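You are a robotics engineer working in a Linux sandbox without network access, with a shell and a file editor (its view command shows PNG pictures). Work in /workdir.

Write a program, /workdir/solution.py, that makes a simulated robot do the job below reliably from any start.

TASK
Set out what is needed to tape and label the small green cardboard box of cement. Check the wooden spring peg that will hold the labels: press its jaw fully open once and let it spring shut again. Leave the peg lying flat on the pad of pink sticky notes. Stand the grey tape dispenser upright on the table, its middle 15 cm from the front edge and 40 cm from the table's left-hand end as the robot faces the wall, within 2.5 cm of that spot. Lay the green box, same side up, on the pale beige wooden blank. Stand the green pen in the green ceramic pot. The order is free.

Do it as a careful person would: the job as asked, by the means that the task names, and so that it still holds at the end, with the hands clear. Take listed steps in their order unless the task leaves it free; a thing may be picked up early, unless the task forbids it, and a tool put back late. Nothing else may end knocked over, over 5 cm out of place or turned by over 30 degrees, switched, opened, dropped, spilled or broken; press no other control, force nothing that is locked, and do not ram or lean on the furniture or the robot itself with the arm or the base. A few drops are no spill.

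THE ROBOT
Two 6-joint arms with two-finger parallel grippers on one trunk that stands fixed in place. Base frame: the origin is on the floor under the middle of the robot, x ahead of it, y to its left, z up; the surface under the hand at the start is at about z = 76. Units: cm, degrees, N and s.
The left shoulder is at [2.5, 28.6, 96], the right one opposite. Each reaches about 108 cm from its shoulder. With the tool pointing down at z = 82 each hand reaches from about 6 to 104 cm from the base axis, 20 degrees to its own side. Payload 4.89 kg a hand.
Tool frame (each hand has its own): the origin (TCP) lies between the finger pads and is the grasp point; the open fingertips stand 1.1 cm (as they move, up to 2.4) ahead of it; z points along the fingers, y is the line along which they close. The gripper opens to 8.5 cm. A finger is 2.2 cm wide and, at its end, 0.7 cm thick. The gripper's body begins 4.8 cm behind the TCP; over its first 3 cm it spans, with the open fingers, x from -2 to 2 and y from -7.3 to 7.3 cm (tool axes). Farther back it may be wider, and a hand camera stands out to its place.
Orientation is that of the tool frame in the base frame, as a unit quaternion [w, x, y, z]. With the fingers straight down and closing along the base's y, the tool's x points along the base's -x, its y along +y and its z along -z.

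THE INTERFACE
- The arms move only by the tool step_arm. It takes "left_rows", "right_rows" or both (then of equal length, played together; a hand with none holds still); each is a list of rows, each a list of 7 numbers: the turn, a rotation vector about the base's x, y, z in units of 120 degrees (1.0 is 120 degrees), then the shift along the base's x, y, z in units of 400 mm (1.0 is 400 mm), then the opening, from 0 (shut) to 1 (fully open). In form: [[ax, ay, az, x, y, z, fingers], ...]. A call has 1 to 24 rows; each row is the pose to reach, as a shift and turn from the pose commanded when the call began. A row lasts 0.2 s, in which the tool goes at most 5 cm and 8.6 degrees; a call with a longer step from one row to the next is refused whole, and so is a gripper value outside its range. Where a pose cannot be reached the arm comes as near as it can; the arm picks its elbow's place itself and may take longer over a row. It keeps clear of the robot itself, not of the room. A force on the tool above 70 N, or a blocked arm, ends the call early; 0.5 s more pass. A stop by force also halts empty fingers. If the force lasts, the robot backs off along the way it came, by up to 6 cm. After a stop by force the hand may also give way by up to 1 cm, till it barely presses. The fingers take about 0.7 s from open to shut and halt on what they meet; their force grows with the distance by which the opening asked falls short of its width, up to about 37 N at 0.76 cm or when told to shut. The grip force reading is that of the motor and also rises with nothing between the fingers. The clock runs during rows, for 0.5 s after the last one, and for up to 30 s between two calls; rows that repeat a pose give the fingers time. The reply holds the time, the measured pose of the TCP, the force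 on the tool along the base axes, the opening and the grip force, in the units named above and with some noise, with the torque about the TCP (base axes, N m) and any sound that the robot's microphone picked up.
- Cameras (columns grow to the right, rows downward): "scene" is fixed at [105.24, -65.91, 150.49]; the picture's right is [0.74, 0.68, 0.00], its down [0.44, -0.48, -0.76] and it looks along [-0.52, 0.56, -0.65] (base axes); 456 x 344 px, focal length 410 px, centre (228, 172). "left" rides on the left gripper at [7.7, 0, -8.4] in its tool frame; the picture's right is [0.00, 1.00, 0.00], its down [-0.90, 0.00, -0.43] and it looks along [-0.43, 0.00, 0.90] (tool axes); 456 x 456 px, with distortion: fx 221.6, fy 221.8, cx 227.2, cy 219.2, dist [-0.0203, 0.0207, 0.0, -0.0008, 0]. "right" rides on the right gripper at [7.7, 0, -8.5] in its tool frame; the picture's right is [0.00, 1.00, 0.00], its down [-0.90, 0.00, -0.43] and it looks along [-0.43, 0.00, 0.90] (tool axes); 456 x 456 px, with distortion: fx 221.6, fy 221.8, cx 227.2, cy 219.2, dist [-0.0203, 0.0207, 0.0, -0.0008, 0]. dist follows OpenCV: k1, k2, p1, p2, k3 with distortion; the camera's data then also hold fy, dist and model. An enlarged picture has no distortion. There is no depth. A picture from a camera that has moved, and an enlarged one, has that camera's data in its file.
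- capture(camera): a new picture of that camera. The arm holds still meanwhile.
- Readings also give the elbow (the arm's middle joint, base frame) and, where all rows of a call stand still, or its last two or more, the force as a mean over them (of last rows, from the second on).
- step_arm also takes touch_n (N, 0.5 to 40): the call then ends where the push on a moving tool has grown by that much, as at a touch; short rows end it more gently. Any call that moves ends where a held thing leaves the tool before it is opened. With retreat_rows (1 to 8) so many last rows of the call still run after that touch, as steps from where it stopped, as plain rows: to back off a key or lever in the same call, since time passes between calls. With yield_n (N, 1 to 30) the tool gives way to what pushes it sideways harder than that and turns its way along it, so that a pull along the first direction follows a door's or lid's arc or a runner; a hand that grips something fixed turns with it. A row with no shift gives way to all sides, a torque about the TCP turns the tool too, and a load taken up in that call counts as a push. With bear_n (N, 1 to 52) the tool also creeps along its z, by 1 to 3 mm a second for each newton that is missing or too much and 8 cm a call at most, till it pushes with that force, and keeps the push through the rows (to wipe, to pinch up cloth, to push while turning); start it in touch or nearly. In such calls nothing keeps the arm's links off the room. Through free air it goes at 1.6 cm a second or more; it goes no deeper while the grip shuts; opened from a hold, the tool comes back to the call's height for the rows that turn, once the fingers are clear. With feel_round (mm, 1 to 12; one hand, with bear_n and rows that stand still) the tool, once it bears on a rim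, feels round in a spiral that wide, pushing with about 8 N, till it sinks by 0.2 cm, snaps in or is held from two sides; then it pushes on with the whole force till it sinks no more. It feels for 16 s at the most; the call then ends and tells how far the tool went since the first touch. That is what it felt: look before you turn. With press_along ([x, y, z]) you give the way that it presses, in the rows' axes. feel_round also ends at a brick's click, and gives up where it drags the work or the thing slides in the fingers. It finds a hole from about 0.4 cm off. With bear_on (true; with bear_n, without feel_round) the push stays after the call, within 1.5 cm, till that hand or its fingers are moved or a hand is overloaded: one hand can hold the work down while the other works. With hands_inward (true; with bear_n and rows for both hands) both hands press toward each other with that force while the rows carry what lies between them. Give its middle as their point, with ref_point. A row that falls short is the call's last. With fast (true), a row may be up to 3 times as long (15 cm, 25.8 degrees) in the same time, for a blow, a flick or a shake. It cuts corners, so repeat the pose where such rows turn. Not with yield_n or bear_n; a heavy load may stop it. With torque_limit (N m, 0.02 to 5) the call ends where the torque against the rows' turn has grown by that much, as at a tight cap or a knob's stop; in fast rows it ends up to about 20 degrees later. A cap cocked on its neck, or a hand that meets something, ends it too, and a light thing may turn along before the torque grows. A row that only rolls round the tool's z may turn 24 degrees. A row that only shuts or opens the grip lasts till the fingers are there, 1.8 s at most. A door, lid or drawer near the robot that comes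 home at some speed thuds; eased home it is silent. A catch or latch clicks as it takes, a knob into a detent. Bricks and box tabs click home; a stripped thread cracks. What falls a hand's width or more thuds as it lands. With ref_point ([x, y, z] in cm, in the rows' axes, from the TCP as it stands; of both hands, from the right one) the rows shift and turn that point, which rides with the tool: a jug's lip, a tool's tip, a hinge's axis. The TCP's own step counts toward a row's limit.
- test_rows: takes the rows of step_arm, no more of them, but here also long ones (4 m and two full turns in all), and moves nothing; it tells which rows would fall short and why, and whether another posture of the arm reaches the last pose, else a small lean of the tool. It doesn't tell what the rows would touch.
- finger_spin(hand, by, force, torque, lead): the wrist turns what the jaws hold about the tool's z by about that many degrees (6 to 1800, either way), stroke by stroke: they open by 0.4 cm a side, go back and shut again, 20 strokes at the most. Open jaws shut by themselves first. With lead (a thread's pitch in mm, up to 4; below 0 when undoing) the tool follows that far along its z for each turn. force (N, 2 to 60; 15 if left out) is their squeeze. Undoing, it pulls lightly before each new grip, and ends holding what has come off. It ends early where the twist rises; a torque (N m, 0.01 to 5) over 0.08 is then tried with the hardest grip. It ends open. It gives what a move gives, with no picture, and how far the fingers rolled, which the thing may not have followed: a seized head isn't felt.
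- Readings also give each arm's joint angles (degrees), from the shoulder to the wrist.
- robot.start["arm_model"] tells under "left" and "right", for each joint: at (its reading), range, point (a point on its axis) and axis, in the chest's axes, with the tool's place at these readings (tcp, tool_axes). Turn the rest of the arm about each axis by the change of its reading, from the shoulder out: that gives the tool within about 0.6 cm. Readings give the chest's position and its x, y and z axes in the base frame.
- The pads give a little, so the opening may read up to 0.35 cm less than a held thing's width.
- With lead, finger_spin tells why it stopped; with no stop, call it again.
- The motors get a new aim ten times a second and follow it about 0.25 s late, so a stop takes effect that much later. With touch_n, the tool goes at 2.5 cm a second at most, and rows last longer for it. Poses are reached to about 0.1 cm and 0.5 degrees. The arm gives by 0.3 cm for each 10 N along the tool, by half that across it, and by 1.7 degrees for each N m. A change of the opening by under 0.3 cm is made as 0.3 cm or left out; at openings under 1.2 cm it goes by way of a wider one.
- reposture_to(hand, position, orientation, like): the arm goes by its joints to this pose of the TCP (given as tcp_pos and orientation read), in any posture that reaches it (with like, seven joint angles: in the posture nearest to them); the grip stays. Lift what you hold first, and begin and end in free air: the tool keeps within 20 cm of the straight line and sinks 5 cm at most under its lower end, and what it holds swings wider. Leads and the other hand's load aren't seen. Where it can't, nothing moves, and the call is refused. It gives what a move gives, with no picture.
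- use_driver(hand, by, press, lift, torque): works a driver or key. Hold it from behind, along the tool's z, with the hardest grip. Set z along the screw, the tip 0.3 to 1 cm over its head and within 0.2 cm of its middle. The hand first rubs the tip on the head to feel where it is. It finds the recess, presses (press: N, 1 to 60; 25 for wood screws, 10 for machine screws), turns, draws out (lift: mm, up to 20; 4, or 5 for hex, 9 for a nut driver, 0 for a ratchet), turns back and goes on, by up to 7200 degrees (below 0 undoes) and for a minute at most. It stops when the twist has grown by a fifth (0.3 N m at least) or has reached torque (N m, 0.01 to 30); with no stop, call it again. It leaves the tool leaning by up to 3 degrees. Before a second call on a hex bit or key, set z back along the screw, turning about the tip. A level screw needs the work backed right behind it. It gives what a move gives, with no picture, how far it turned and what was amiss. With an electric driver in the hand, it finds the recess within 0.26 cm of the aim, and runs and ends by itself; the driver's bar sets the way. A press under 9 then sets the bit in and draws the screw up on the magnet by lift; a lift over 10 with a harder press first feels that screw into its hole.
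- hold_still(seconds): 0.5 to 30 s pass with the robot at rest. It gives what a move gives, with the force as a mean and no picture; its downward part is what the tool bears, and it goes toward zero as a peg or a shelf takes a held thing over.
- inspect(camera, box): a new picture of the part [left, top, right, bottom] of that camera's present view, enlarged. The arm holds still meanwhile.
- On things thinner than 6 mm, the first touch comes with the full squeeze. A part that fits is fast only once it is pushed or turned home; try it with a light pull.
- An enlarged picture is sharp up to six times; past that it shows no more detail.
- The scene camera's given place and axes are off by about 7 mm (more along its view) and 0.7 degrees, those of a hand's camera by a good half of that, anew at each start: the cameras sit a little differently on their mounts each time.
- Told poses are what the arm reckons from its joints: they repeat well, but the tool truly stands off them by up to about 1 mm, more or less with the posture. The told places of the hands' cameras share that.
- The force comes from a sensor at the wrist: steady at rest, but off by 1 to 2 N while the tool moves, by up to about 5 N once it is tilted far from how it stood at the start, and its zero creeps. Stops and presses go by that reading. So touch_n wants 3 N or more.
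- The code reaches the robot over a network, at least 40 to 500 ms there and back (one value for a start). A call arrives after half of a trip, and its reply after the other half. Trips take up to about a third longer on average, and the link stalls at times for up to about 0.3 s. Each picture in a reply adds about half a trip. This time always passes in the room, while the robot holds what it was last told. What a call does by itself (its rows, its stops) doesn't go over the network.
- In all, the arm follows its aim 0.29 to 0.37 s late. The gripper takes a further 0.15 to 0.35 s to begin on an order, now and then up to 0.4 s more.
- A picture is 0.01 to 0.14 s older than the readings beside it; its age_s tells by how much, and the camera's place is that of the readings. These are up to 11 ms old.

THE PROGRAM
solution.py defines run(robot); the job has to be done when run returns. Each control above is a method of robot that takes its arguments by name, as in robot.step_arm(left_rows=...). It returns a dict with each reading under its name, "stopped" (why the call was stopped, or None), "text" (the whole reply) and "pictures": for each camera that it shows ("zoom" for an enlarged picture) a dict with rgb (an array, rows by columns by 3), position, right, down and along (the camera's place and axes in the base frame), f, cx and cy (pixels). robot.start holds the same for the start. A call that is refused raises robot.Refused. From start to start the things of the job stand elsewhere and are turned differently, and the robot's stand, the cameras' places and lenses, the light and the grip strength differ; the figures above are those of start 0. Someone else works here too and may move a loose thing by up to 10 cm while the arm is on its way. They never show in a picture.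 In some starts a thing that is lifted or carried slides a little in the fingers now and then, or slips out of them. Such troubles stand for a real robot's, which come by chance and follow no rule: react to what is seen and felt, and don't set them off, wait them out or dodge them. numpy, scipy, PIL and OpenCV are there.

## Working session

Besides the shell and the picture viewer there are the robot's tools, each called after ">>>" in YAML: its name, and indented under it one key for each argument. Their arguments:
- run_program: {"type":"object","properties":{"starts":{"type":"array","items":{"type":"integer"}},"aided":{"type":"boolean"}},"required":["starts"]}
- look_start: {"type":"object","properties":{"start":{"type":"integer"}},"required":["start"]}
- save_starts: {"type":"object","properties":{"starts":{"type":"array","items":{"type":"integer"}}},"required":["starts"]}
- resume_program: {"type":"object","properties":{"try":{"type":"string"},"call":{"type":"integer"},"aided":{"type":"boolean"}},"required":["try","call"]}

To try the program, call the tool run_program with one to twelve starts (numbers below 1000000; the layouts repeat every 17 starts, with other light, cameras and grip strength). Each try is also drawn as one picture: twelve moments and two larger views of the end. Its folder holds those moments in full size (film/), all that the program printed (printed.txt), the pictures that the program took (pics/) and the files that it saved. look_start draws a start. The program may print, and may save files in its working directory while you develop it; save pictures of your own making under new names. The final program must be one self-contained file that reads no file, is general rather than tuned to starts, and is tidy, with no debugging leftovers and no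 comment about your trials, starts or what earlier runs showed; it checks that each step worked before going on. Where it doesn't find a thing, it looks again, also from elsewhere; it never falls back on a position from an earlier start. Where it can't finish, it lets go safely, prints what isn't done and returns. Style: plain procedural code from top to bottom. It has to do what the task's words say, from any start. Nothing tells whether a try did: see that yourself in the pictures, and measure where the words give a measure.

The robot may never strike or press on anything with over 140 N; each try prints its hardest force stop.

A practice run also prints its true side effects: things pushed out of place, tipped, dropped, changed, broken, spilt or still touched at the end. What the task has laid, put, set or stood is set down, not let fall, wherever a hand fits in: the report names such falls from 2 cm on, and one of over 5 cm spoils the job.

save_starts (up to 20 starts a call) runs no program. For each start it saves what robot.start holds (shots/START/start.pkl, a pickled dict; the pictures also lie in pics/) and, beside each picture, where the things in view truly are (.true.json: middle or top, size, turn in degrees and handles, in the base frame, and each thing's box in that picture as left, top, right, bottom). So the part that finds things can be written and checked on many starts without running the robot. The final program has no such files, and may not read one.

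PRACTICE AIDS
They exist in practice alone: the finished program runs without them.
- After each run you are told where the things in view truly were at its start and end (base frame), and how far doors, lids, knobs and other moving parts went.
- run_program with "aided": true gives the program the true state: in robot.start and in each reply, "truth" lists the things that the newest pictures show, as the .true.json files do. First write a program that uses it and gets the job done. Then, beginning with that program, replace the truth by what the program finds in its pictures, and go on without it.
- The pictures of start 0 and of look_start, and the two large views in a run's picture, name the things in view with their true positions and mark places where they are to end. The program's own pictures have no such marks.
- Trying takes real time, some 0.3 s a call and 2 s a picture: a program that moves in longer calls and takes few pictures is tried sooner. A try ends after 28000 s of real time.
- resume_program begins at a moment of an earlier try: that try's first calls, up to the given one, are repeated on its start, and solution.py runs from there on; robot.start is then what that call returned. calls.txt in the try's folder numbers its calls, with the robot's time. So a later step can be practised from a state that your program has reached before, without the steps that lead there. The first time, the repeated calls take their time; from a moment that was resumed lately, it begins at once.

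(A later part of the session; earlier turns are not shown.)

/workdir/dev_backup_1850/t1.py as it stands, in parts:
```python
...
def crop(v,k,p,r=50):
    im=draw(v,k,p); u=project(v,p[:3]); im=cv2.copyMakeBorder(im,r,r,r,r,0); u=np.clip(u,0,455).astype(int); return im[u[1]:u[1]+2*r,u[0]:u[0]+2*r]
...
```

View /workdir/runs/019_start120/film.png

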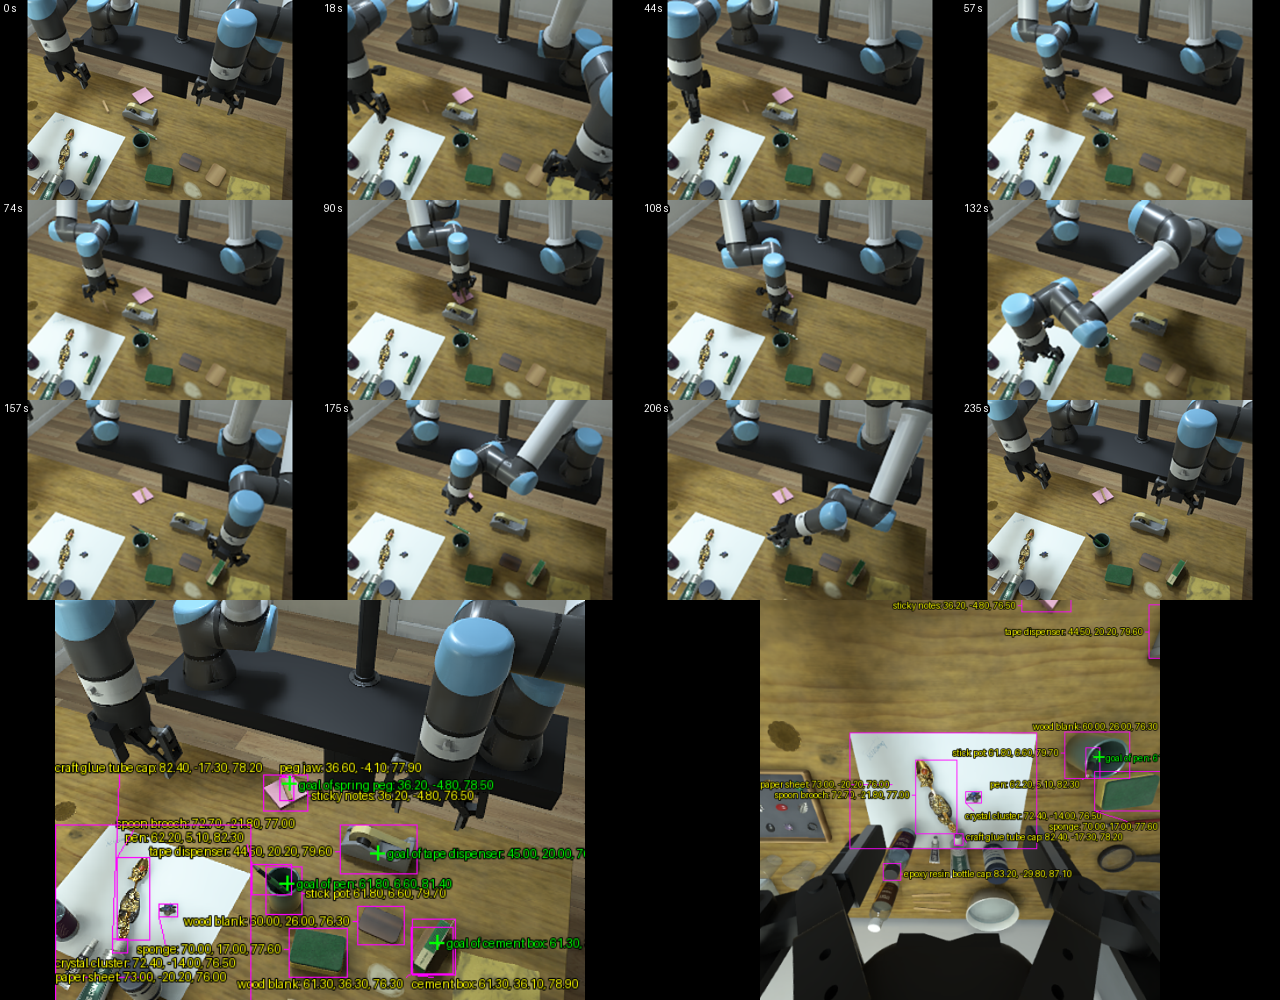

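>>> run_program:
  starts: [127,128,129,130,131,132,40213,77777,315008,902461]

```text
start 127: the program ran to its end; ended at 167 s after 120 calls; force stops 0; side effects: none; picture: runs/020_start127/film.png
truly, at the start (base frame, cm): peg jaw middle [62.3, -22.8, 76.9], turned to -0.0 degrees (shut 0.0, open 14.0); spring peg middle [62.9, -22.9, 76.3], turned 174.0 degrees; sticky notes middle [61.7, -36.0, 76.5], turned 180.0 degrees; tape dispenser middle [57.8, 1.1, 79.6], turned -90.0 degrees; table front top [53.0, -10.0, 76.0], turned -90.0 degrees; pen middle [65.1, 13.7, 76.5], turned -161.0 degrees; stick pot middle [84.6, 15.8, 79.7], turned 170.0 degrees; cement box middle [79.6, 5.8, 78.3], turned 38.0 degrees; wood blank middle [68.0, 45.9, 76.3], turned -175.0 degrees; wood blank middle [70.0, 36.0, 76.3], turned -94.0 degrees; sponge middle [80.0, 27.0, 77.6]; polishing cloth middle [76.0, 59.0, 76.1], its own corners [[68.2, 65.3, 76.1], [69.6, 51.5, 76.1], [83.4, 53.1, 76.1], [81.8, 66.8, 76.1]], 96% lying open; brooch base middle [70.0, -40.5, 76.1], turned -90.0 degrees; glue brush middle [88.5, 33.0, 76.5], turned -82.0 degrees
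truly, at the end (base frame, cm): peg jaw middle [61.1, -36.1, 77.9], turned to -0.0 degrees (shut 0.0, open 14.0); spring peg middle [61.7, -36.1, 77.3], turned 178.0 degrees; sticky notes middle [61.7, -36.0, 76.5], turned 180.0 degrees; tape dispenser middle [55.3, 30.1, 79.6], turned -91.0 degrees; table front top [53.0, -10.0, 76.0], turned -90.0 degrees; pen middle [85.7, 16.2, 82.3], turned -167.0 degrees; stick pot middle [84.5, 15.7, 79.7], turned 170.0 degrees; cement box middle [67.9, 46.1, 78.9], turned 5.0 degrees; wood blank middle [68.0, 45.9, 76.3], turned -175.0 degrees; cement box flap middle [62.6, 45.6, 77.7], turned to 0.0 degrees (shut 0.0, open 150.0); wood blank middle [70.0, 36.0, 76.3], turned -94.0 degrees; sponge middle [80.0, 27.0, 77.6]; polishing cloth middle [76.0, 59.0, 76.1], its own corners [[68.2, 65.3, 76.1], [69.6, 51.5, 76.1], [83.4, 53.1, 76.1], [81.8, 66.8, 76.1]], 96% lying open; brooch base middle [70.0, -40.5, 76.1], turned -90.0 degrees; glue brush middle [88.5, 33.0, 76.5], turned -82.0 degrees
truly, parts that move: peg jaw turns from 0 (shut) to 14 (open) degrees: -0 at the start, -0 to 14 on the way, -0 at the end; cement box flap turns from 0 (shut) to 150 (open) degrees: -0 at the start, -0 to -0 on the way, 0 at the end

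start 128: the program ran to its end; ended at 232 s after 151 calls; force stops 0; side effects: none; picture: runs/020_start128/film.png
truly, at the start (base frame, cm): peg jaw middle [67.1, -32.0, 76.9], turned to -0.0 degrees (shut 0.0, open 14.0); spring peg middle [67.0, -32.6, 76.3], turned 82.0 degrees; sticky notes middle [57.7, -25.4, 76.5], turned -160.0 degrees; tape dispenser middle [53.3, -5.3, 79.6], turned -90.0 degrees; table front top [53.0, -20.0, 76.0], turned -90.0 degrees; pen middle [62.0, 7.0, 76.5], turned -90.0 degrees; stick pot middle [79.0, 3.3, 79.7], turned -2.0 degrees; cement box middle [76.8, -5.7, 78.3], turned -17.0 degrees; wood blank middle [69.2, 11.0, 76.3], turned 161.0 degrees; wood blank middle [70.0, 26.0, 76.3], turned -94.0 degrees; sponge middle [80.0, 17.0, 77.6]; glue brush middle [88.5, 23.0, 76.5], turned -82.0 degrees; polishing cloth middle [76.0, 49.0, 76.1], its own corners [[68.2, 55.3, 76.1], [69.6, 41.5, 76.1], [83.4, 43.1, 76.1], [81.8, 56.8, 76.1]], 96% lying open; brooch base middle [70.0, -50.5, 76.1], turned -90.0 degrees; cement box flap middle [71.8, -4.1, 77.1], turned to -0.0 degrees (shut 0.0, open 150.0)
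truly, at the end (base frame, cm): peg jaw middle [57.6, -24.6, 77.9], turned to -0.0 degrees (shut 0.0, open 14.0); spring peg middle [57.5, -25.2, 77.3], turned 79.0 degrees; sticky notes middle [57.7, -25.4, 76.5], turned -160.0 degrees; tape dispenser middle [54.9, 20.0, 79.6], turned -91.0 degrees; table front top [53.0, -20.0, 76.0], turned -90.0 degrees; pen middle [79.6, 2.0, 82.4], turned -42.0 degrees; stick pot middle [78.9, 3.4, 79.7], turned -2.0 degrees; cement box middle [69.1, 10.8, 78.9], turned 160.0 degrees; wood blank middle [69.2, 11.0, 76.3], turned 161.0 degrees; wood blank middle [70.0, 26.0, 76.3], turned -94.0 degrees; sponge middle [80.0, 17.0, 77.6]; glue brush middle [88.5, 23.0, 76.5], turned -82.0 degrees; polishing cloth middle [76.0, 49.0, 76.1], its own corners [[68.2, 55.3, 76.1], [69.6, 41.5, 76.1], [83.4, 43.1, 76.1], [81.8, 56.8, 76.1]], 96% lying open; brooch base middle [70.0, -50.5, 76.1], turned -90.0 degrees
truly, parts that move: peg jaw turns from 0 (shut) to 14 (open) degrees: -0 at the start, -0 to 14 on the way, -0 at the end; cement box flap turns from 0 (shut) to 150 (open) degrees: -0 at the start, -0 to -0 on the way, 0 at the end

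start 129: the program ran to its end; ended at 181 s after 127 calls; force stops 0; side effects: none; picture: runs/020_start129/film.png
truly, at the start (base frame, cm): peg jaw middle [64.6, -31.9, 76.9], turned to -0.0 degrees (shut 0.0, open 14.0); spring peg middle [65.2, -31.6, 76.3], turned -158.0 degrees; sticky notes middle [45.6, -15.2, 76.5], turned -119.0 degrees; tape dispenser middle [40.1, 1.9, 79.6], turned -90.0 degrees; table front top [43.0, -10.0, 76.0], turned -90.0 degrees; pen middle [47.9, 19.4, 76.5], turned 173.0 degrees; stick pot middle [64.9, 15.9, 79.7], turned 83.0 degrees; cement box middle [76.0, 6.9, 78.3], turned -19.0 degrees; wood blank middle [69.9, 40.4, 76.3], turned -21.0 degrees; wood blank middle [60.0, 36.0, 76.3], turned -94.0 degrees; epoxy resin bottle cap middle [83.1, -19.8, 87.1], turned -88.0 degrees; spoon brooch middle [72.7, -11.8, 77.0], turned -90.0 degrees; paper sheet middle [73.0, -10.2, 76.0], its own corners [[59.1, 7.5, 76.0], [59.1, -28.0, 76.0], [87.0, -28.0, 76.0], [87.0, 7.5, 76.0]], 100% lying open; crystal cluster middle [72.4, -4.0, 76.5], turned -90.0 degrees; sponge middle [70.0, 27.0, 77.6]; epoxy resin bottle middle [83.1, -19.8, 81.8], turned -88.0 degrees
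truly, at the end (base frame, cm): peg jaw middle [45.1, -15.5, 77.9], turned to -0.0 degrees (shut 0.0, open 14.0); spring peg middle [45.8, -15.3, 77.3], turned -163.0 degrees; sticky notes middle [45.6, -15.2, 76.5], turned -119.0 degrees; tape dispenser middle [45.4, 29.5, 79.6], turned -90.0 degrees; table front top [43.0, -10.0, 76.0], turned -90.0 degrees; pen middle [66.1, 15.8, 82.3], turned 176.0 degrees; stick pot middle [64.8, 15.9, 79.7], turned 83.0 degrees; cement box middle [69.8, 40.2, 78.9], turned -21.0 degrees; wood blank middle [69.9, 40.4, 76.3], turned -21.0 degrees; wood blank middle [60.0, 36.0, 76.3], turned -94.0 degrees; epoxy resin bottle cap middle [83.1, -19.8, 87.1], turned -88.0 degrees; spoon brooch middle [72.7, -11.8, 77.0], turned -90.0 degrees; paper sheet middle [73.0, -10.2, 76.0], its own corners [[59.1, 7.5, 76.0], [59.1, -28.0, 76.0], [87.0, -28.0, 76.0], [87.0, 7.5, 76.0]], 100% lying open; crystal cluster middle [72.4, -4.0, 76.5], turned -90.0 degrees; sponge middle [70.0, 27.0, 77.6]; epoxy resin bottle middle [83.1, -19.8, 81.8], turned -88.0 degrees
truly, parts that move: peg jaw turns from 0 (shut) to 14 (open) degrees: -0 at the start, -0 to 14 on the way, -0 at the end; cement box flap turns from 0 (shut) to 150 (open) degrees: -0 at the start, -0 to -0 on the way, -0 at the end; dial turns from 0 (shut) to 355 (open) degrees: 0 at the start, 0 to 0 on the way, 0 at the end

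start 130: the program ran to its end; ended at 224 s after 156 calls; force stops 0; side effects: none; picture: runs/020_start130/film.png
truly, at the start (base frame, cm): peg jaw middle [53.2, -38.8, 76.9], turned to -0.0 degrees (shut 0.0, open 14.0); spring peg middle [52.7, -39.2, 76.3], turned 36.0 degrees; sticky notes middle [38.8, -39.8, 76.5], turned 116.0 degrees; tape dispenser middle [41.1, 1.5, 79.6], turned -90.0 degrees; table front top [38.0, -15.0, 76.0], turned -90.0 degrees; pen middle [43.5, 14.4, 76.5], turned 5.0 degrees; stick pot middle [59.0, 9.0, 79.7], turned -90.0 degrees; cement box middle [76.7, 2.2, 78.3], turned -27.0 degrees; wood blank middle [66.9, 7.9, 76.3], turned -89.0 degrees; sponge middle [65.0, 22.0, 77.6]; wood blank middle [55.0, 31.0, 76.3], turned -94.0 degrees; glue brush middle [73.5, 28.0, 76.5], turned -82.0 degrees; epoxy resin bottle cap middle [78.1, -24.8, 87.1], turned -88.0 degrees; magnifying glass middle [84.0, 33.0, 76.9], turned -86.0 degrees; pearl flower middle [98.2, 29.5, 92.1], turned 84.0 degrees; pearl flower middle [98.2, 25.4, 92.1], turned -85.0 degrees
truly, at the end (base frame, cm): peg jaw middle [39.3, -39.4, 77.9], turned to -0.0 degrees (shut 0.0, open 14.0); spring peg middle [38.7, -39.6, 77.3], turned 11.0 degrees; sticky notes middle [38.8, -39.8, 76.5], turned 116.0 degrees; tape dispenser middle [39.8, 25.3, 79.6], turned -90.0 degrees; table front top [38.0, -15.0, 76.0], turned -90.0 degrees; pen middle [60.3, 9.2, 82.4], turned 11.0 degrees; stick pot middle [58.9, 9.0, 79.7], turned -90.0 degrees; cement box middle [66.8, 8.2, 78.9], turned 106.0 degrees; wood blank middle [66.9, 7.9, 76.3], turned -89.0 degrees; sponge middle [65.0, 22.0, 77.6]; wood blank middle [55.0, 31.0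, 76.3], turned -94.0 degrees; glue brush middle [73.5, 28.0, 76.5], turned -82.0 degrees; epoxy resin bottle cap middle [78.1, -24.8, 87.1], turned -88.0 degrees; magnifying glass middle [84.0, 33.0, 76.9], turned -86.0 degrees; pearl flower middle [98.2, 29.5, 92.1], turned 84.0 degrees; pearl flower middle [98.2, 25.4, 92.1], turned -85.0 degrees
truly, parts that move: peg jaw turns from 0 (shut) to 14 (open) degrees: -0 at the start, -0 to 14 on the way, -0 at the end; top second findings cabinet drawer slides from 0 (shut) to 125 (open) mm: 0 at the start, 0 to 0 on the way, 0 at the end; top right findings cabinet drawer slides from 0 (shut) to 125 (open) mm: 0 at the start, 0 to 0 on the way, 0 at the end; cement box flap turns from 0 (shut) to 150 (open) degrees: -0 at the start, -0 to -0 on the way, -0 at the end; second right findings cabinet drawer slides from 0 (shut) to 125 (open) mm: 0 at the start, 0 to 0 on the way, 0 at the end; top third findings cabinet drawer slides from 0 (shut) to 125 (open) mm: 0 at the start, 0 to 0 on the way, 0 at the end
dispenser: it slipped out of the fingers

start 131: the program ran to its end; ended at 174 s after 117 calls; force stops 0; side effects: none; picture: runs/020_start131/film.png
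truly, at the start (base frame, cm): peg jaw middle [54.2, -17.7, 76.9], turned to -0.0 degrees (shut 0.0, open 14.0); spring peg middle [54.8, -17.9, 76.3], turned 159.0 degrees; sticky notes middle [40.9, -25.0, 76.5], turned -157.0 degrees; tape dispenser middle [45.2, -3.7, 79.6], turned -90.0 degrees; table front top [43.0, -20.0, 76.0], turned -90.0 degrees; pen middle [52.0, 7.0, 76.5], turned -90.0 degrees; stick pot middle [71.0, 3.7, 79.7], turned -135.0 degrees; cement box middle [76.2, -8.3, 78.3], turned -159.0 degrees; wood blank middle [58.1, 14.7, 76.3], turned -173.0 degrees; spoon brooch middle [72.7, -21.8, 77.0], turned -90.0 degrees; crystal cluster middle [72.4, -14.0, 76.5], turned -90.0 degrees; paper sheet middle [73.0, -20.2, 76.0], its own corners [[59.1, -2.5, 76.0], [59.1, -38.0, 76.0], [87.0, -38.0, 76.0], [87.0, -2.5, 76.0]], 100% lying open; epoxy resin bottle cap middle [83.1, -29.8, 87.1], turned -88.0 degrees; wood blank middle [60.0, 26.0, 76.3], turned -94.0 degrees; epoxy resin bottle middle [83.1, -29.8, 81.8], turned -88.0 degrees; craft glue tube cap middle [82.4, -17.3, 78.2], turned -87.0 degrees
truly, at the end (base frame, cm): peg jaw middle [40.4, -25.1, 77.9], turned to -0.0 degrees (shut 0.0, open 14.0); spring peg middle [41.0, -25.3, 77.3], turned 157.0 degrees; sticky notes middle [40.9, -25.0, 76.5], turned -157.0 degrees; tape dispenser middle [45.0, 20.1, 79.6], turned -90.0 degrees; table front top [43.0, -20.0, 76.0], turned -90.0 degrees; pen middle [71.2, 2.1, 82.4], turned -72.0 degrees; stick pot middle [71.0, 3.5, 79.7], turned -136.0 degrees; cement box middle [58.3, 14.4, 78.9], turned -172.0 degrees; wood blank middle [58.1, 14.7, 76.3], turned -173.0 degrees; spoon brooch middle [72.7, -21.8, 77.0], turned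 -90.0 degrees; crystal cluster middle [72.4, -14.0, 76.5], turned -91.0 degrees; paper sheet middle [73.0, -20.2, 76.0], its own corners [[59.1, -2.5, 76.0], [59.1, -38.0, 76.0], [87.0, -38.0, 76.0], [87.0, -2.5, 76.0]], 100% lying open; epoxy resin bottle cap middle [83.1, -29.8, 87.1], turned -88.0 degrees; cement box flap middle [63.6, 15.1, 77.7], turned to -0.0 degrees (shut 0.0, open 150.0); wood blank middle [60.0, 26.0, 76.3], turned -94.0 degrees; epoxy resin bottle middle [83.1, -29.8, 81.8], turned -88.0 degrees
truly, parts that move: peg jaw turns from 0 (shut) to 14 (open) degrees: -0 at the start, -0 to 14 on the way, -0 at the end; dial turns from 0 (shut) to 355 (open) degrees: 0 at the start, 0 to 0 on the way, 0 at the end; cement box flap turns from 0 (shut) to 150 (open) degrees: -0 at the start, -0 to -0 on the way, -0 at the end

start 132: the program ran to its end; ended at 197 s after 134 calls; force stops 0; side effects: none; picture: runs/020_start132/film.png
truly, at the start (base frame, cm): peg jaw middle [58.0, -18.8, 76.9], turned to -0.0 degrees (shut 0.0, open 14.0); spring peg middle [58.6, -18.7, 76.3], turned -168.0 degrees; sticky notes middle [62.5, -37.0, 76.5], turned -73.0 degrees; tape dispenser middle [56.7, -3.1, 79.6], turned -90.0 degrees; table front top [53.0, -20.0, 76.0], turned -90.0 degrees; pen middle [62.0, 7.0, 76.5], turned -90.0 degrees; stick pot middle [76.4, 5.0, 79.7], turned -174.0 degrees; cement box middle [86.8, -9.2, 78.3], turned -83.0 degrees; wood blank middle [63.6, 36.2, 76.3], turned 155.0 degrees; wood blank middle [70.0, 26.0, 76.3], turned -94.0 degrees; sponge middle [80.0, 17.0, 77.6]
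truly, at the end (base frame, cm): peg jaw middle [61.8, -37.3, 77.9], turned to -0.0 degrees (shut 0.0, open 14.0); spring peg middle [62.5, -37.2, 77.3], turned -178.0 degrees; sticky notes middle [62.5, -37.0, 76.5], turned -73.0 degrees; tape dispenser middle [55.3, 19.7, 79.6], turned -91.0 degrees; table front top [53.0, -20.0, 76.0], turned -90.0 degrees; pen middle [76.4, 3.5, 82.4], turned -84.0 degrees; stick pot middle [76.5, 5.0, 79.7], turned -174.0 degrees; cement box middle [63.8, 35.9, 78.9], turned -23.0 degrees; wood blank middle [63.6, 36.2, 76.3], turned 155.0 degrees; cement box flap middle [59.0, 37.9, 77.7], turned to -0.0 degrees (shut 0.0, open 150.0); wood blank middle [70.0, 26.0, 76.3], turned -94.0 degrees; sponge middle [80.0, 17.0, 77.6]
truly, parts that move: peg jaw turns from 0 (shut) to 14 (open) degrees: -0 at the start, -0 to 14 on the way, -0 at the end; cement box flap turns from 0 (shut) to 150 (open) degrees: -0 at the start, -0 to -0 on the way, -0 at the end; dial turns from 0 (shut) to 355 (open) degrees: 0 at the start, 0 to 0 on the way, 0 at the end

start 40213: the program ran to its end; ended at 172 s after 122 calls; force stops 0; side effects: none; picture: runs/020_start40213/film.png
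truly, at the start (base frame, cm): peg jaw middle [62.3, -22.8, 76.9], turned to -0.0 degrees (shut 0.0, open 14.0); spring peg middle [62.9, -22.9, 76.3], turned 174.0 degrees; sticky notes middle [61.7, -36.0, 76.5], turned 180.0 degrees; tape dispenser middle [57.8, 1.1, 79.6], turned -90.0 degrees; table front top [53.0, -10.0, 76.0], turned -90.0 degrees; pen middle [65.1, 13.7, 76.5], turned -161.0 degrees; stick pot middle [84.6, 15.8, 79.7], turned 170.0 degrees; cement box middle [79.6, 5.8, 78.3], turned 38.0 degrees; wood blank middle [68.0, 45.9, 76.3], turned -175.0 degrees; cement box flap middle [75.4, 2.6, 77.1], turned to -0.0 degrees (shut 0.0, open 150.0); spoon brooch middle [82.7, -11.8, 77.0], turned -90.0 degrees; wood blank middle [70.0, 36.0, 76.3], turned -94.0 degrees; paper sheet middle [83.0, -10.2, 76.0], its own corners [[69.1, 7.5, 76.0], [69.1, -28.0, 76.0], [97.0, -28.0, 76.0], [97.0, 7.5, 76.0]], 100% lying open; crystal cluster middle [82.4, -4.0, 76.5], turned -90.0 degrees; epoxy resin bottle cap middle [93.1, -19.8, 87.1], turned -88.0 degrees; sponge middle [80.0, 27.0, 77.6]
truly, at the end (base frame, cm): peg jaw middle [61.2, -36.2, 77.9], turned to -0.0 degrees (shut 0.0, open 14.0); spring peg middle [61.8, -36.2, 77.3], turned 179.0 degrees; sticky notes middle [61.7, -36.0, 76.5], turned 180.0 degrees; tape dispenser middle [55.3, 30.0, 79.6], turned -90.0 degrees; table front top [53.0, -10.0, 76.0], turned -90.0 degrees; pen middle [85.5, 16.4, 82.3], turned -166.0 degrees; stick pot middle [84.3, 15.9, 79.7], turned 169.0 degrees; cement box middle [67.9, 45.9, 78.9], turned 5.0 degrees; wood blank middle [68.0, 45.9, 76.3], turned -174.0 degrees; cement box flap middle [62.7, 45.4, 77.7], turned to -0.0 degrees (shut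 0.0, open 150.0); spoon brooch middle [82.7, -11.8, 77.0], turned -90.0 degrees; wood blank middle [70.0, 36.0, 76.3], turned -94.0 degrees; paper sheet middle [83.0, -10.2, 76.0], its own corners [[69.1, 7.5, 76.0], [69.1, -28.0, 76.0], [97.0, -28.0, 76.0], [97.0, 7.5, 76.0]], 100% lying open; crystal cluster middle [82.4, -4.0, 76.5], turned -90.0 degrees; epoxy resin bottle cap middle [93.1, -19.8, 87.1], turned -88.0 degrees; sponge middle [80.0, 27.0, 77.6]
truly, parts that move: peg jaw turns from 0 (shut) to 14 (open) degrees: -0 at the start, -0 to 14 on the way, -0 at the end; cement box flap turns from 0 (shut) to 150 (open) degrees: -0 at the start, -0 to -0 on the way, -0 at the end; dial turns from 0 (shut) to 355 (open) degrees: 0 at the start, 0 to 0 on the way, 0 at the end

start 77777: the program ran to its end; ended at 214 s after 123 calls; force stops 0; side effects: none; picture: runs/020_start77777/film.png
truly, at the start (base frame, cm): peg jaw middle [64.5, -29.8, 76.9], turned to -0.0 degrees (shut 0.0, open 14.0); spring peg middle [63.9, -30.1, 76.3], turned 25.0 degrees; sticky notes middle [50.5, -14.3, 76.5], turned -128.0 degrees; tape dispenser middle [55.9, 10.8, 79.6], turned -90.0 degrees; table front top [53.0, -5.0, 76.0], turned -90.0 degrees; pen middle [62.0, 22.0, 76.5], turned -90.0 degrees; stick pot middle [81.7, 17.8, 79.7], turned -175.0 degrees; cement box middle [85.6, 8.6, 78.3], turned 23.0 degrees; wood blank middle [81.3, 41.8, 76.3], turned 1.0 degrees; wood blank middle [70.0, 41.0, 76.3], turned -94.0 degrees; brooch base middle [70.0, -35.5, 76.1], turned -90.0 degrees; sponge middle [80.0, 32.0, 77.6]; epoxy resin bottle cap middle [93.2, -14.8, 87.1], turned -88.0 degrees; cabochon middle [80.1, -36.2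, 76.8], turned -162.0 degrees; brooch base middle [70.3, -43.5, 76.1], turned -77.0 degrees; spoon brooch middle [82.7, -6.8, 77.0], turned -90.0 degrees
truly, at the end (base frame, cm): peg jaw middle [51.4, -14.2, 77.9], turned to -0.0 degrees (shut 0.0, open 14.0); spring peg middle [50.8, -14.5, 77.3], turned 21.0 degrees; sticky notes middle [50.5, -14.3, 76.5], turned -128.0 degrees; tape dispenser middle [55.8, 34.5, 79.6], turned -91.0 degrees; table front top [53.0, -5.0, 76.0], turned -90.0 degrees; pen middle [81.3, 16.3, 82.4], turned -89.0 degrees; stick pot middle [81.7, 17.8, 79.7], turned -175.0 degrees; cement box middle [81.3, 41.8, 78.9], turned 2.0 degrees; wood blank middle [81.3, 41.8, 76.3], turned 1.0 degrees; wood blank middle [70.0, 41.0, 76.3], turned -94.0 degrees; brooch base middle [70.0, -35.5, 76.1], turned -90.0 degrees; sponge middle [80.0, 32.0, 77.6]; epoxy resin bottle cap middle [93.2, -14.8, 87.1], turned -88.0 degrees; cabochon middle [80.1, -36.2, 76.8], turned -162.0 degrees; brooch base middle [70.3, -43.5, 76.1], turned -77.0 degrees; spoon brooch middle [82.7, -6.8, 77.0], turned -90.0 degrees
truly, parts that move: peg jaw turns from 0 (shut) to 14 (open) degrees: -0 at the start, -0 to 14 on the way, -0 at the end; cement box flap turns from 0 (shut) to 150 (open) degrees: -0 at the start, -0 to -0 on the way, -0 at the end

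start 315008: the program ran to its end; ended at 218 s after 133 calls; force stops 0; side effects: none; picture: runs/020_start315008/film.png
truly, at the start (base frame, cm): peg jaw middle [52.9, -24.3, 76.9], turned to -0.0 degrees (shut 0.0, open 14.0); spring peg middle [53.4, -24.7, 76.3], turned 144.0 degrees; sticky notes middle [35.3, -27.6, 76.5], turned -160.0 degrees; tape dispenser middle [39.4, -11.3, 79.6], turned -90.0 degrees; table front top [43.0, -20.0, 76.0], turned -90.0 degrees; pen middle [46.8, 1.2, 76.5], turned 169.0 degrees; stick pot middle [67.8, 2.5, 79.7], turned 2.0 degrees; cement box middle [69.6, -5.9, 78.3], turned -159.0 degrees; wood blank middle [58.2, 13.2, 76.3], turned -98.0 degrees; wood blank middle [60.0, 26.0, 76.3], turned -94.0 degrees; sponge middle [70.0, 17.0, 77.6]; epoxy resin bottle cap middle [83.1, -29.8, 87.1], turned -88.0 degrees; spoon brooch middle [72.7, -21.8, 77.0], turned -90.0 degrees; paper sheet middle [73.0, -20.2, 76.0], its own corners [[59.1, -2.5, 76.0], [59.1, -38.0, 76.0], [87.0, -38.0, 76.0], [87.0, -2.5, 76.0]], 100% lying open; crystal cluster middle [72.4, -14.0, 76.5], turned -90.0 degrees; glue brush middle [78.5, 23.0, 76.5], turned -82.0 degrees
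truly, at the end (base frame, cm): peg jaw middle [34.6, -27.3, 77.9], turned to -0.0 degrees (shut 0.0, open 14.0); spring peg middle [35.1, -27.7, 77.3], turned 140.0 degrees; sticky notes middle [35.3, -27.6, 76.5], turned -160.0 degrees; tape dispenser middle [45.0, 19.1, 79.6], turned -90.0 degrees; table front top [43.0, -20.0, 76.0], turned -90.0 degrees; pen middle [68.9, 2.0, 82.3], turned 156.0 degrees; stick pot middle [67.8, 2.5, 79.7], turned 2.0 degrees; cement box middle [58.6, 13.0, 78.9], turned -100.0 degrees; wood blank middle [58.2, 13.2, 76.3], turned -98.0 degrees; wood blank middle [60.0, 26.0, 76.3], turned -94.0 degrees; sponge middle [70.0, 17.0, 77.6]; epoxy resin bottle cap middle [83.1, -29.8, 87.1], turned -88.0 degrees; spoon brooch middle [72.7, -21.8, 77.0], turned -90.0 degrees; paper sheet middle [73.0, -20.2, 76.0], its own corners [[59.1, -2.5, 76.0], [59.1, -38.0, 76.0], [87.0, -38.0, 76.0], [87.0, -2.5, 76.0]], 100% lying open; crystal cluster middle [72.4, -14.0, 76.5], turned -90.0 degrees; glue brush middle [78.5, 23.0, 76.5], turned -82.0 degrees
truly, parts that move: peg jaw turns from 0 (shut) to 14 (open) degrees: -0 at the start, -0 to 14 on the way, -0 at the end
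box: it slipped out of the fingers

start 902461: the program ran to its end; ended at 211 s after 124 calls; force stops 0; side effects: none; picture: runs/020_start902461/film.png
truly, at the start (base frame, cm): peg jaw middle [54.2, -14.9, 76.9], turned to -0.0 degrees (shut 0.0, open 14.0); spring peg middle [54.1, -15.5, 76.3], turned 83.0 degrees; sticky notes middle [44.3, -18.9, 76.5], turned 179.0 degrees; tape dispenser middle [44.3, 8.1, 79.6], turned -90.0 degrees; table front top [43.0, -10.0, 76.0], turned -90.0 degrees; pen middle [50.8, 13.9, 76.5], turned 94.0 degrees; stick pot middle [67.4, 15.4, 79.7], turned 91.0 degrees; cement box middle [62.2, 6.2, 78.3], turned 25.0 degrees; wood blank middle [60.0, 25.0, 76.3], turned -87.0 degrees; epoxy resin bottle cap middle [83.1, -19.8, 87.1], turned -88.0 degrees; epoxy resin bottle middle [83.1, -19.8, 81.8], turned -88.0 degrees; spoon brooch middle [72.7, -11.8, 77.0], turned -90.0 degrees; paper sheet middle [73.0, -10.2, 76.0], its own corners [[59.1, 7.5, 76.0], [59.1, -28.0, 76.0], [87.0, -28.0, 76.0], [87.0, 7.5, 76.0]], 100% lying open; crystal cluster middle [72.4, -4.0, 76.5], turned -90.0 degrees; bead glue tube cap middle [83.6, -12.7, 77.0], turned -96.0 degrees; craft glue tube cap middle [82.4, -7.3, 78.2], turned -87.0 degrees
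truly, at the end (base frame, cm): peg jaw middle [44.6, -18.1, 77.9], turned to -0.0 degrees (shut 0.0, open 14.0); spring peg middle [44.5, -18.7, 77.3], turned 73.0 degrees; sticky notes middle [44.3, -18.9, 76.5], turned 179.0 degrees; tape dispenser middle [45.0, 29.6, 79.6], turned -90.0 degrees; table front top [43.0, -10.0, 76.0], turned -90.0 degrees; pen middle [68.2, 14.7, 82.3], turned 140.0 degrees; stick pot middle [67.2, 15.5, 79.7], turned 92.0 degrees; cement box middle [60.1, 24.6, 78.9], turned 95.0 degrees; wood blank middle [60.0, 25.0, 76.3], turned -87.0 degrees; epoxy resin bottle cap middle [83.1, -19.8, 87.1], turned -88.0 degrees; epoxy resin bottle middle [83.1, -19.8, 81.8], turned -88.0 degrees; spoon brooch middle [72.7, -11.8, 77.0], turned -90.0 degrees; paper sheet middle [73.0, -10.2, 76.0], its own corners [[59.1, 7.5, 76.0], [59.1, -28.0, 76.0], [87.0, -28.0, 76.0], [87.0, 7.5, 76.0]], 100% lying open; crystal cluster middle [72.4, -4.0, 76.5], turned -90.0 degrees; brooch base middle [60.0, -40.5, 76.1], turned -90.0 degrees; cabochon middle [70.1, -41.2, 76.8], turned -162.0 degrees
truly, parts that move: peg jaw turns from 0 (shut) to 14 (open) degrees: -0 at the start, -0 to 14 on the way, -0 at the end; cement box flap turns from 0 (shut) to 150 (open) degrees: -0 at the start, -0 to -0 on the way, -0 at the end
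```

```bash
cd /workdir/runs && python - <<'EOF'
from PIL import Image, ImageDraw
import glob, os
rows=[]
for r in ('020_start315008','020_start128','020_start130'):
    n=sorted(glob.glob(f'{r}/pics/*.png'))[21:]
    print(r,[os.path.basename(k)[:5] for k in n])
    rows.append(n)
S=150
W=13
im=Image.new('RGB',(S*W,S*6))
for j,n in enumerate(rows):
    for i,k in enumerate(n[:2*W]):
        t=Image.open(k).crop((78,30,378,330)).resize((S,S),Image.LANCZOS); ImageDraw.Draw(t).text((2,2),os.path.basename(k)[:5],fill=(255,0,0))
        im.paste(t,(S*(i%W),S*(2*j+i//W)))
im.save('/tmp/m.png')
EOF
```

```text
020_start315008 ['036_r', '054_l', '056_l', '061_l', '070_l', '075_l', '078_l', '087_l', '092_l', '095_l', '105_l', '107_l', '109_l', '114_l', '124_l', '129_l', '131_l', '136_l', '144_l', '147_l', '152_l', '157_l']
020_start128 ['037_r', '052_r', '054_r', '059_r', '068_r', '073_r', '076_r', '086_r', '091_r', '094_r', '100_r', '108_r', '113_r', '115_l', '116_r', '118_l', '119_r', '122_l', '123_r', '125_l', '126_r', '128_l', '129_r', '132_l', '133_r', '135_l', '136_r', '138_l', '139_r', '142_l', '143_r', '149_r', '151_r', '156_r', '164_r', '168_r', '172_r', '176_r']
020_start130 ['037_r', '049_r', '054_r', '059_r', '063_r', '078_r', '081_r', '086_r', '094_r', '099_r', '102_r', '110_r', '115_r', '117_r', '119_r', '129_r', '134_r', '136_r', '141_r', '149_r', '154_r', '156_r', '161_r', '169_r', '172_r', '177_r', '181_r']
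```

View /tmp/m.png

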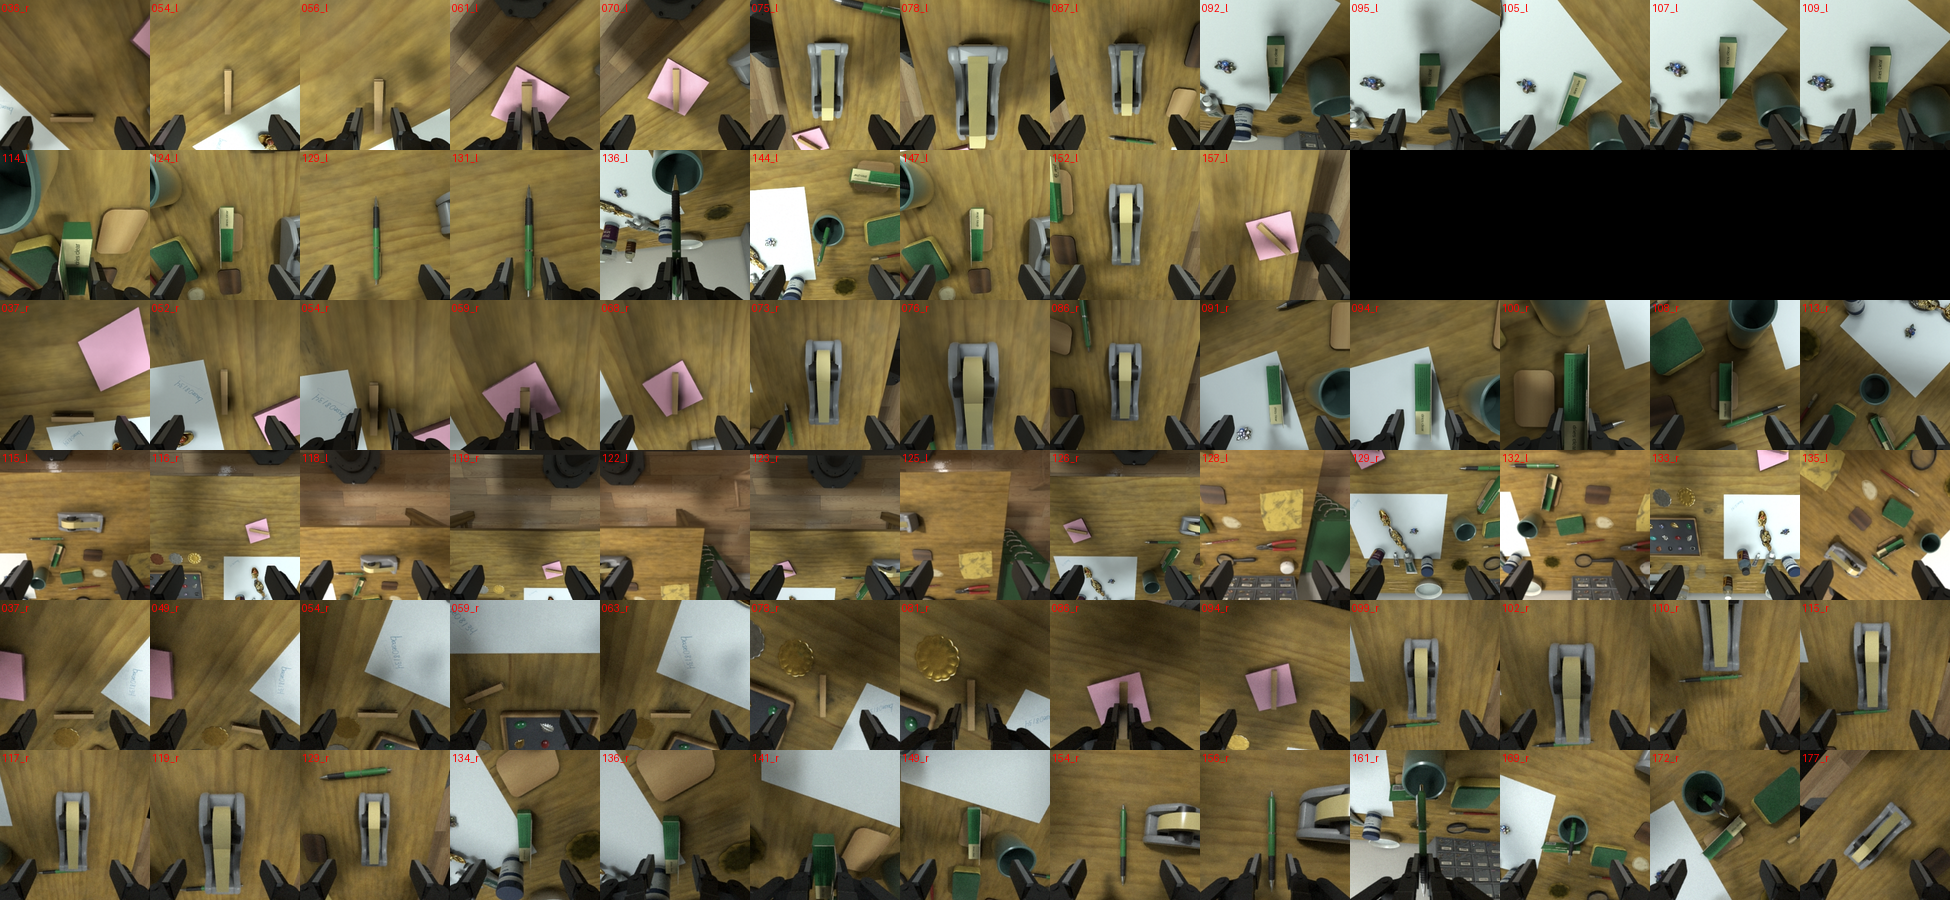

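```bash
cd /workdir && md5sum solution.py runs/019_start117/solution.py runs/020_start902461/solution.py && grep -nE "trace|truth|pickle|open\(|imwrite" solution.py; grep -n "#" solution.py; cat runs/019_*/printed.txt runs/020_*/printed.txt | sort | uniq -c
```

```text
689ba93a09a4b02ed0e59c761ca88a5d  solution.py
689ba93a09a4b02ed0e59c761ca88a5d  runs/019_start117/solution.py
689ba93a09a4b02ed0e59c761ca88a5d  runs/020_start902461/solution.py
35:# ---- Geometry of the arms ----
103:# ---- Moving the arms ----
225:# ---- The things, and planning how to move them ----
229:# opening on the way in, height of the fingertips over the thing's foot, opening asked in the grip
456:# ---- Finding things in pictures ----
466:# the convex parts by which each thing is known: material and corners in the thing's own frame
477:# the least outline contrast at which a thing counts as seen from close by; from afar less will do
479:# larger things, a part of which may pass for a thin one
481:# where the hands look from: x, y of the point between them, yaw and pitch
719:# ---- Looking ----
832:# ---- Testing the peg ----
894:# ---- Taking, carrying and setting down ----
980:        # a load that hangs askew rights itself in the fingers under a firmer push
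1010:# ---- Checking the work ----
1066:# ---- The job ----
      1 box: it slipped out of the fingers
      1 dispenser: it slipped out of the fingers
      1 pen: it slipped out of the fingers
```

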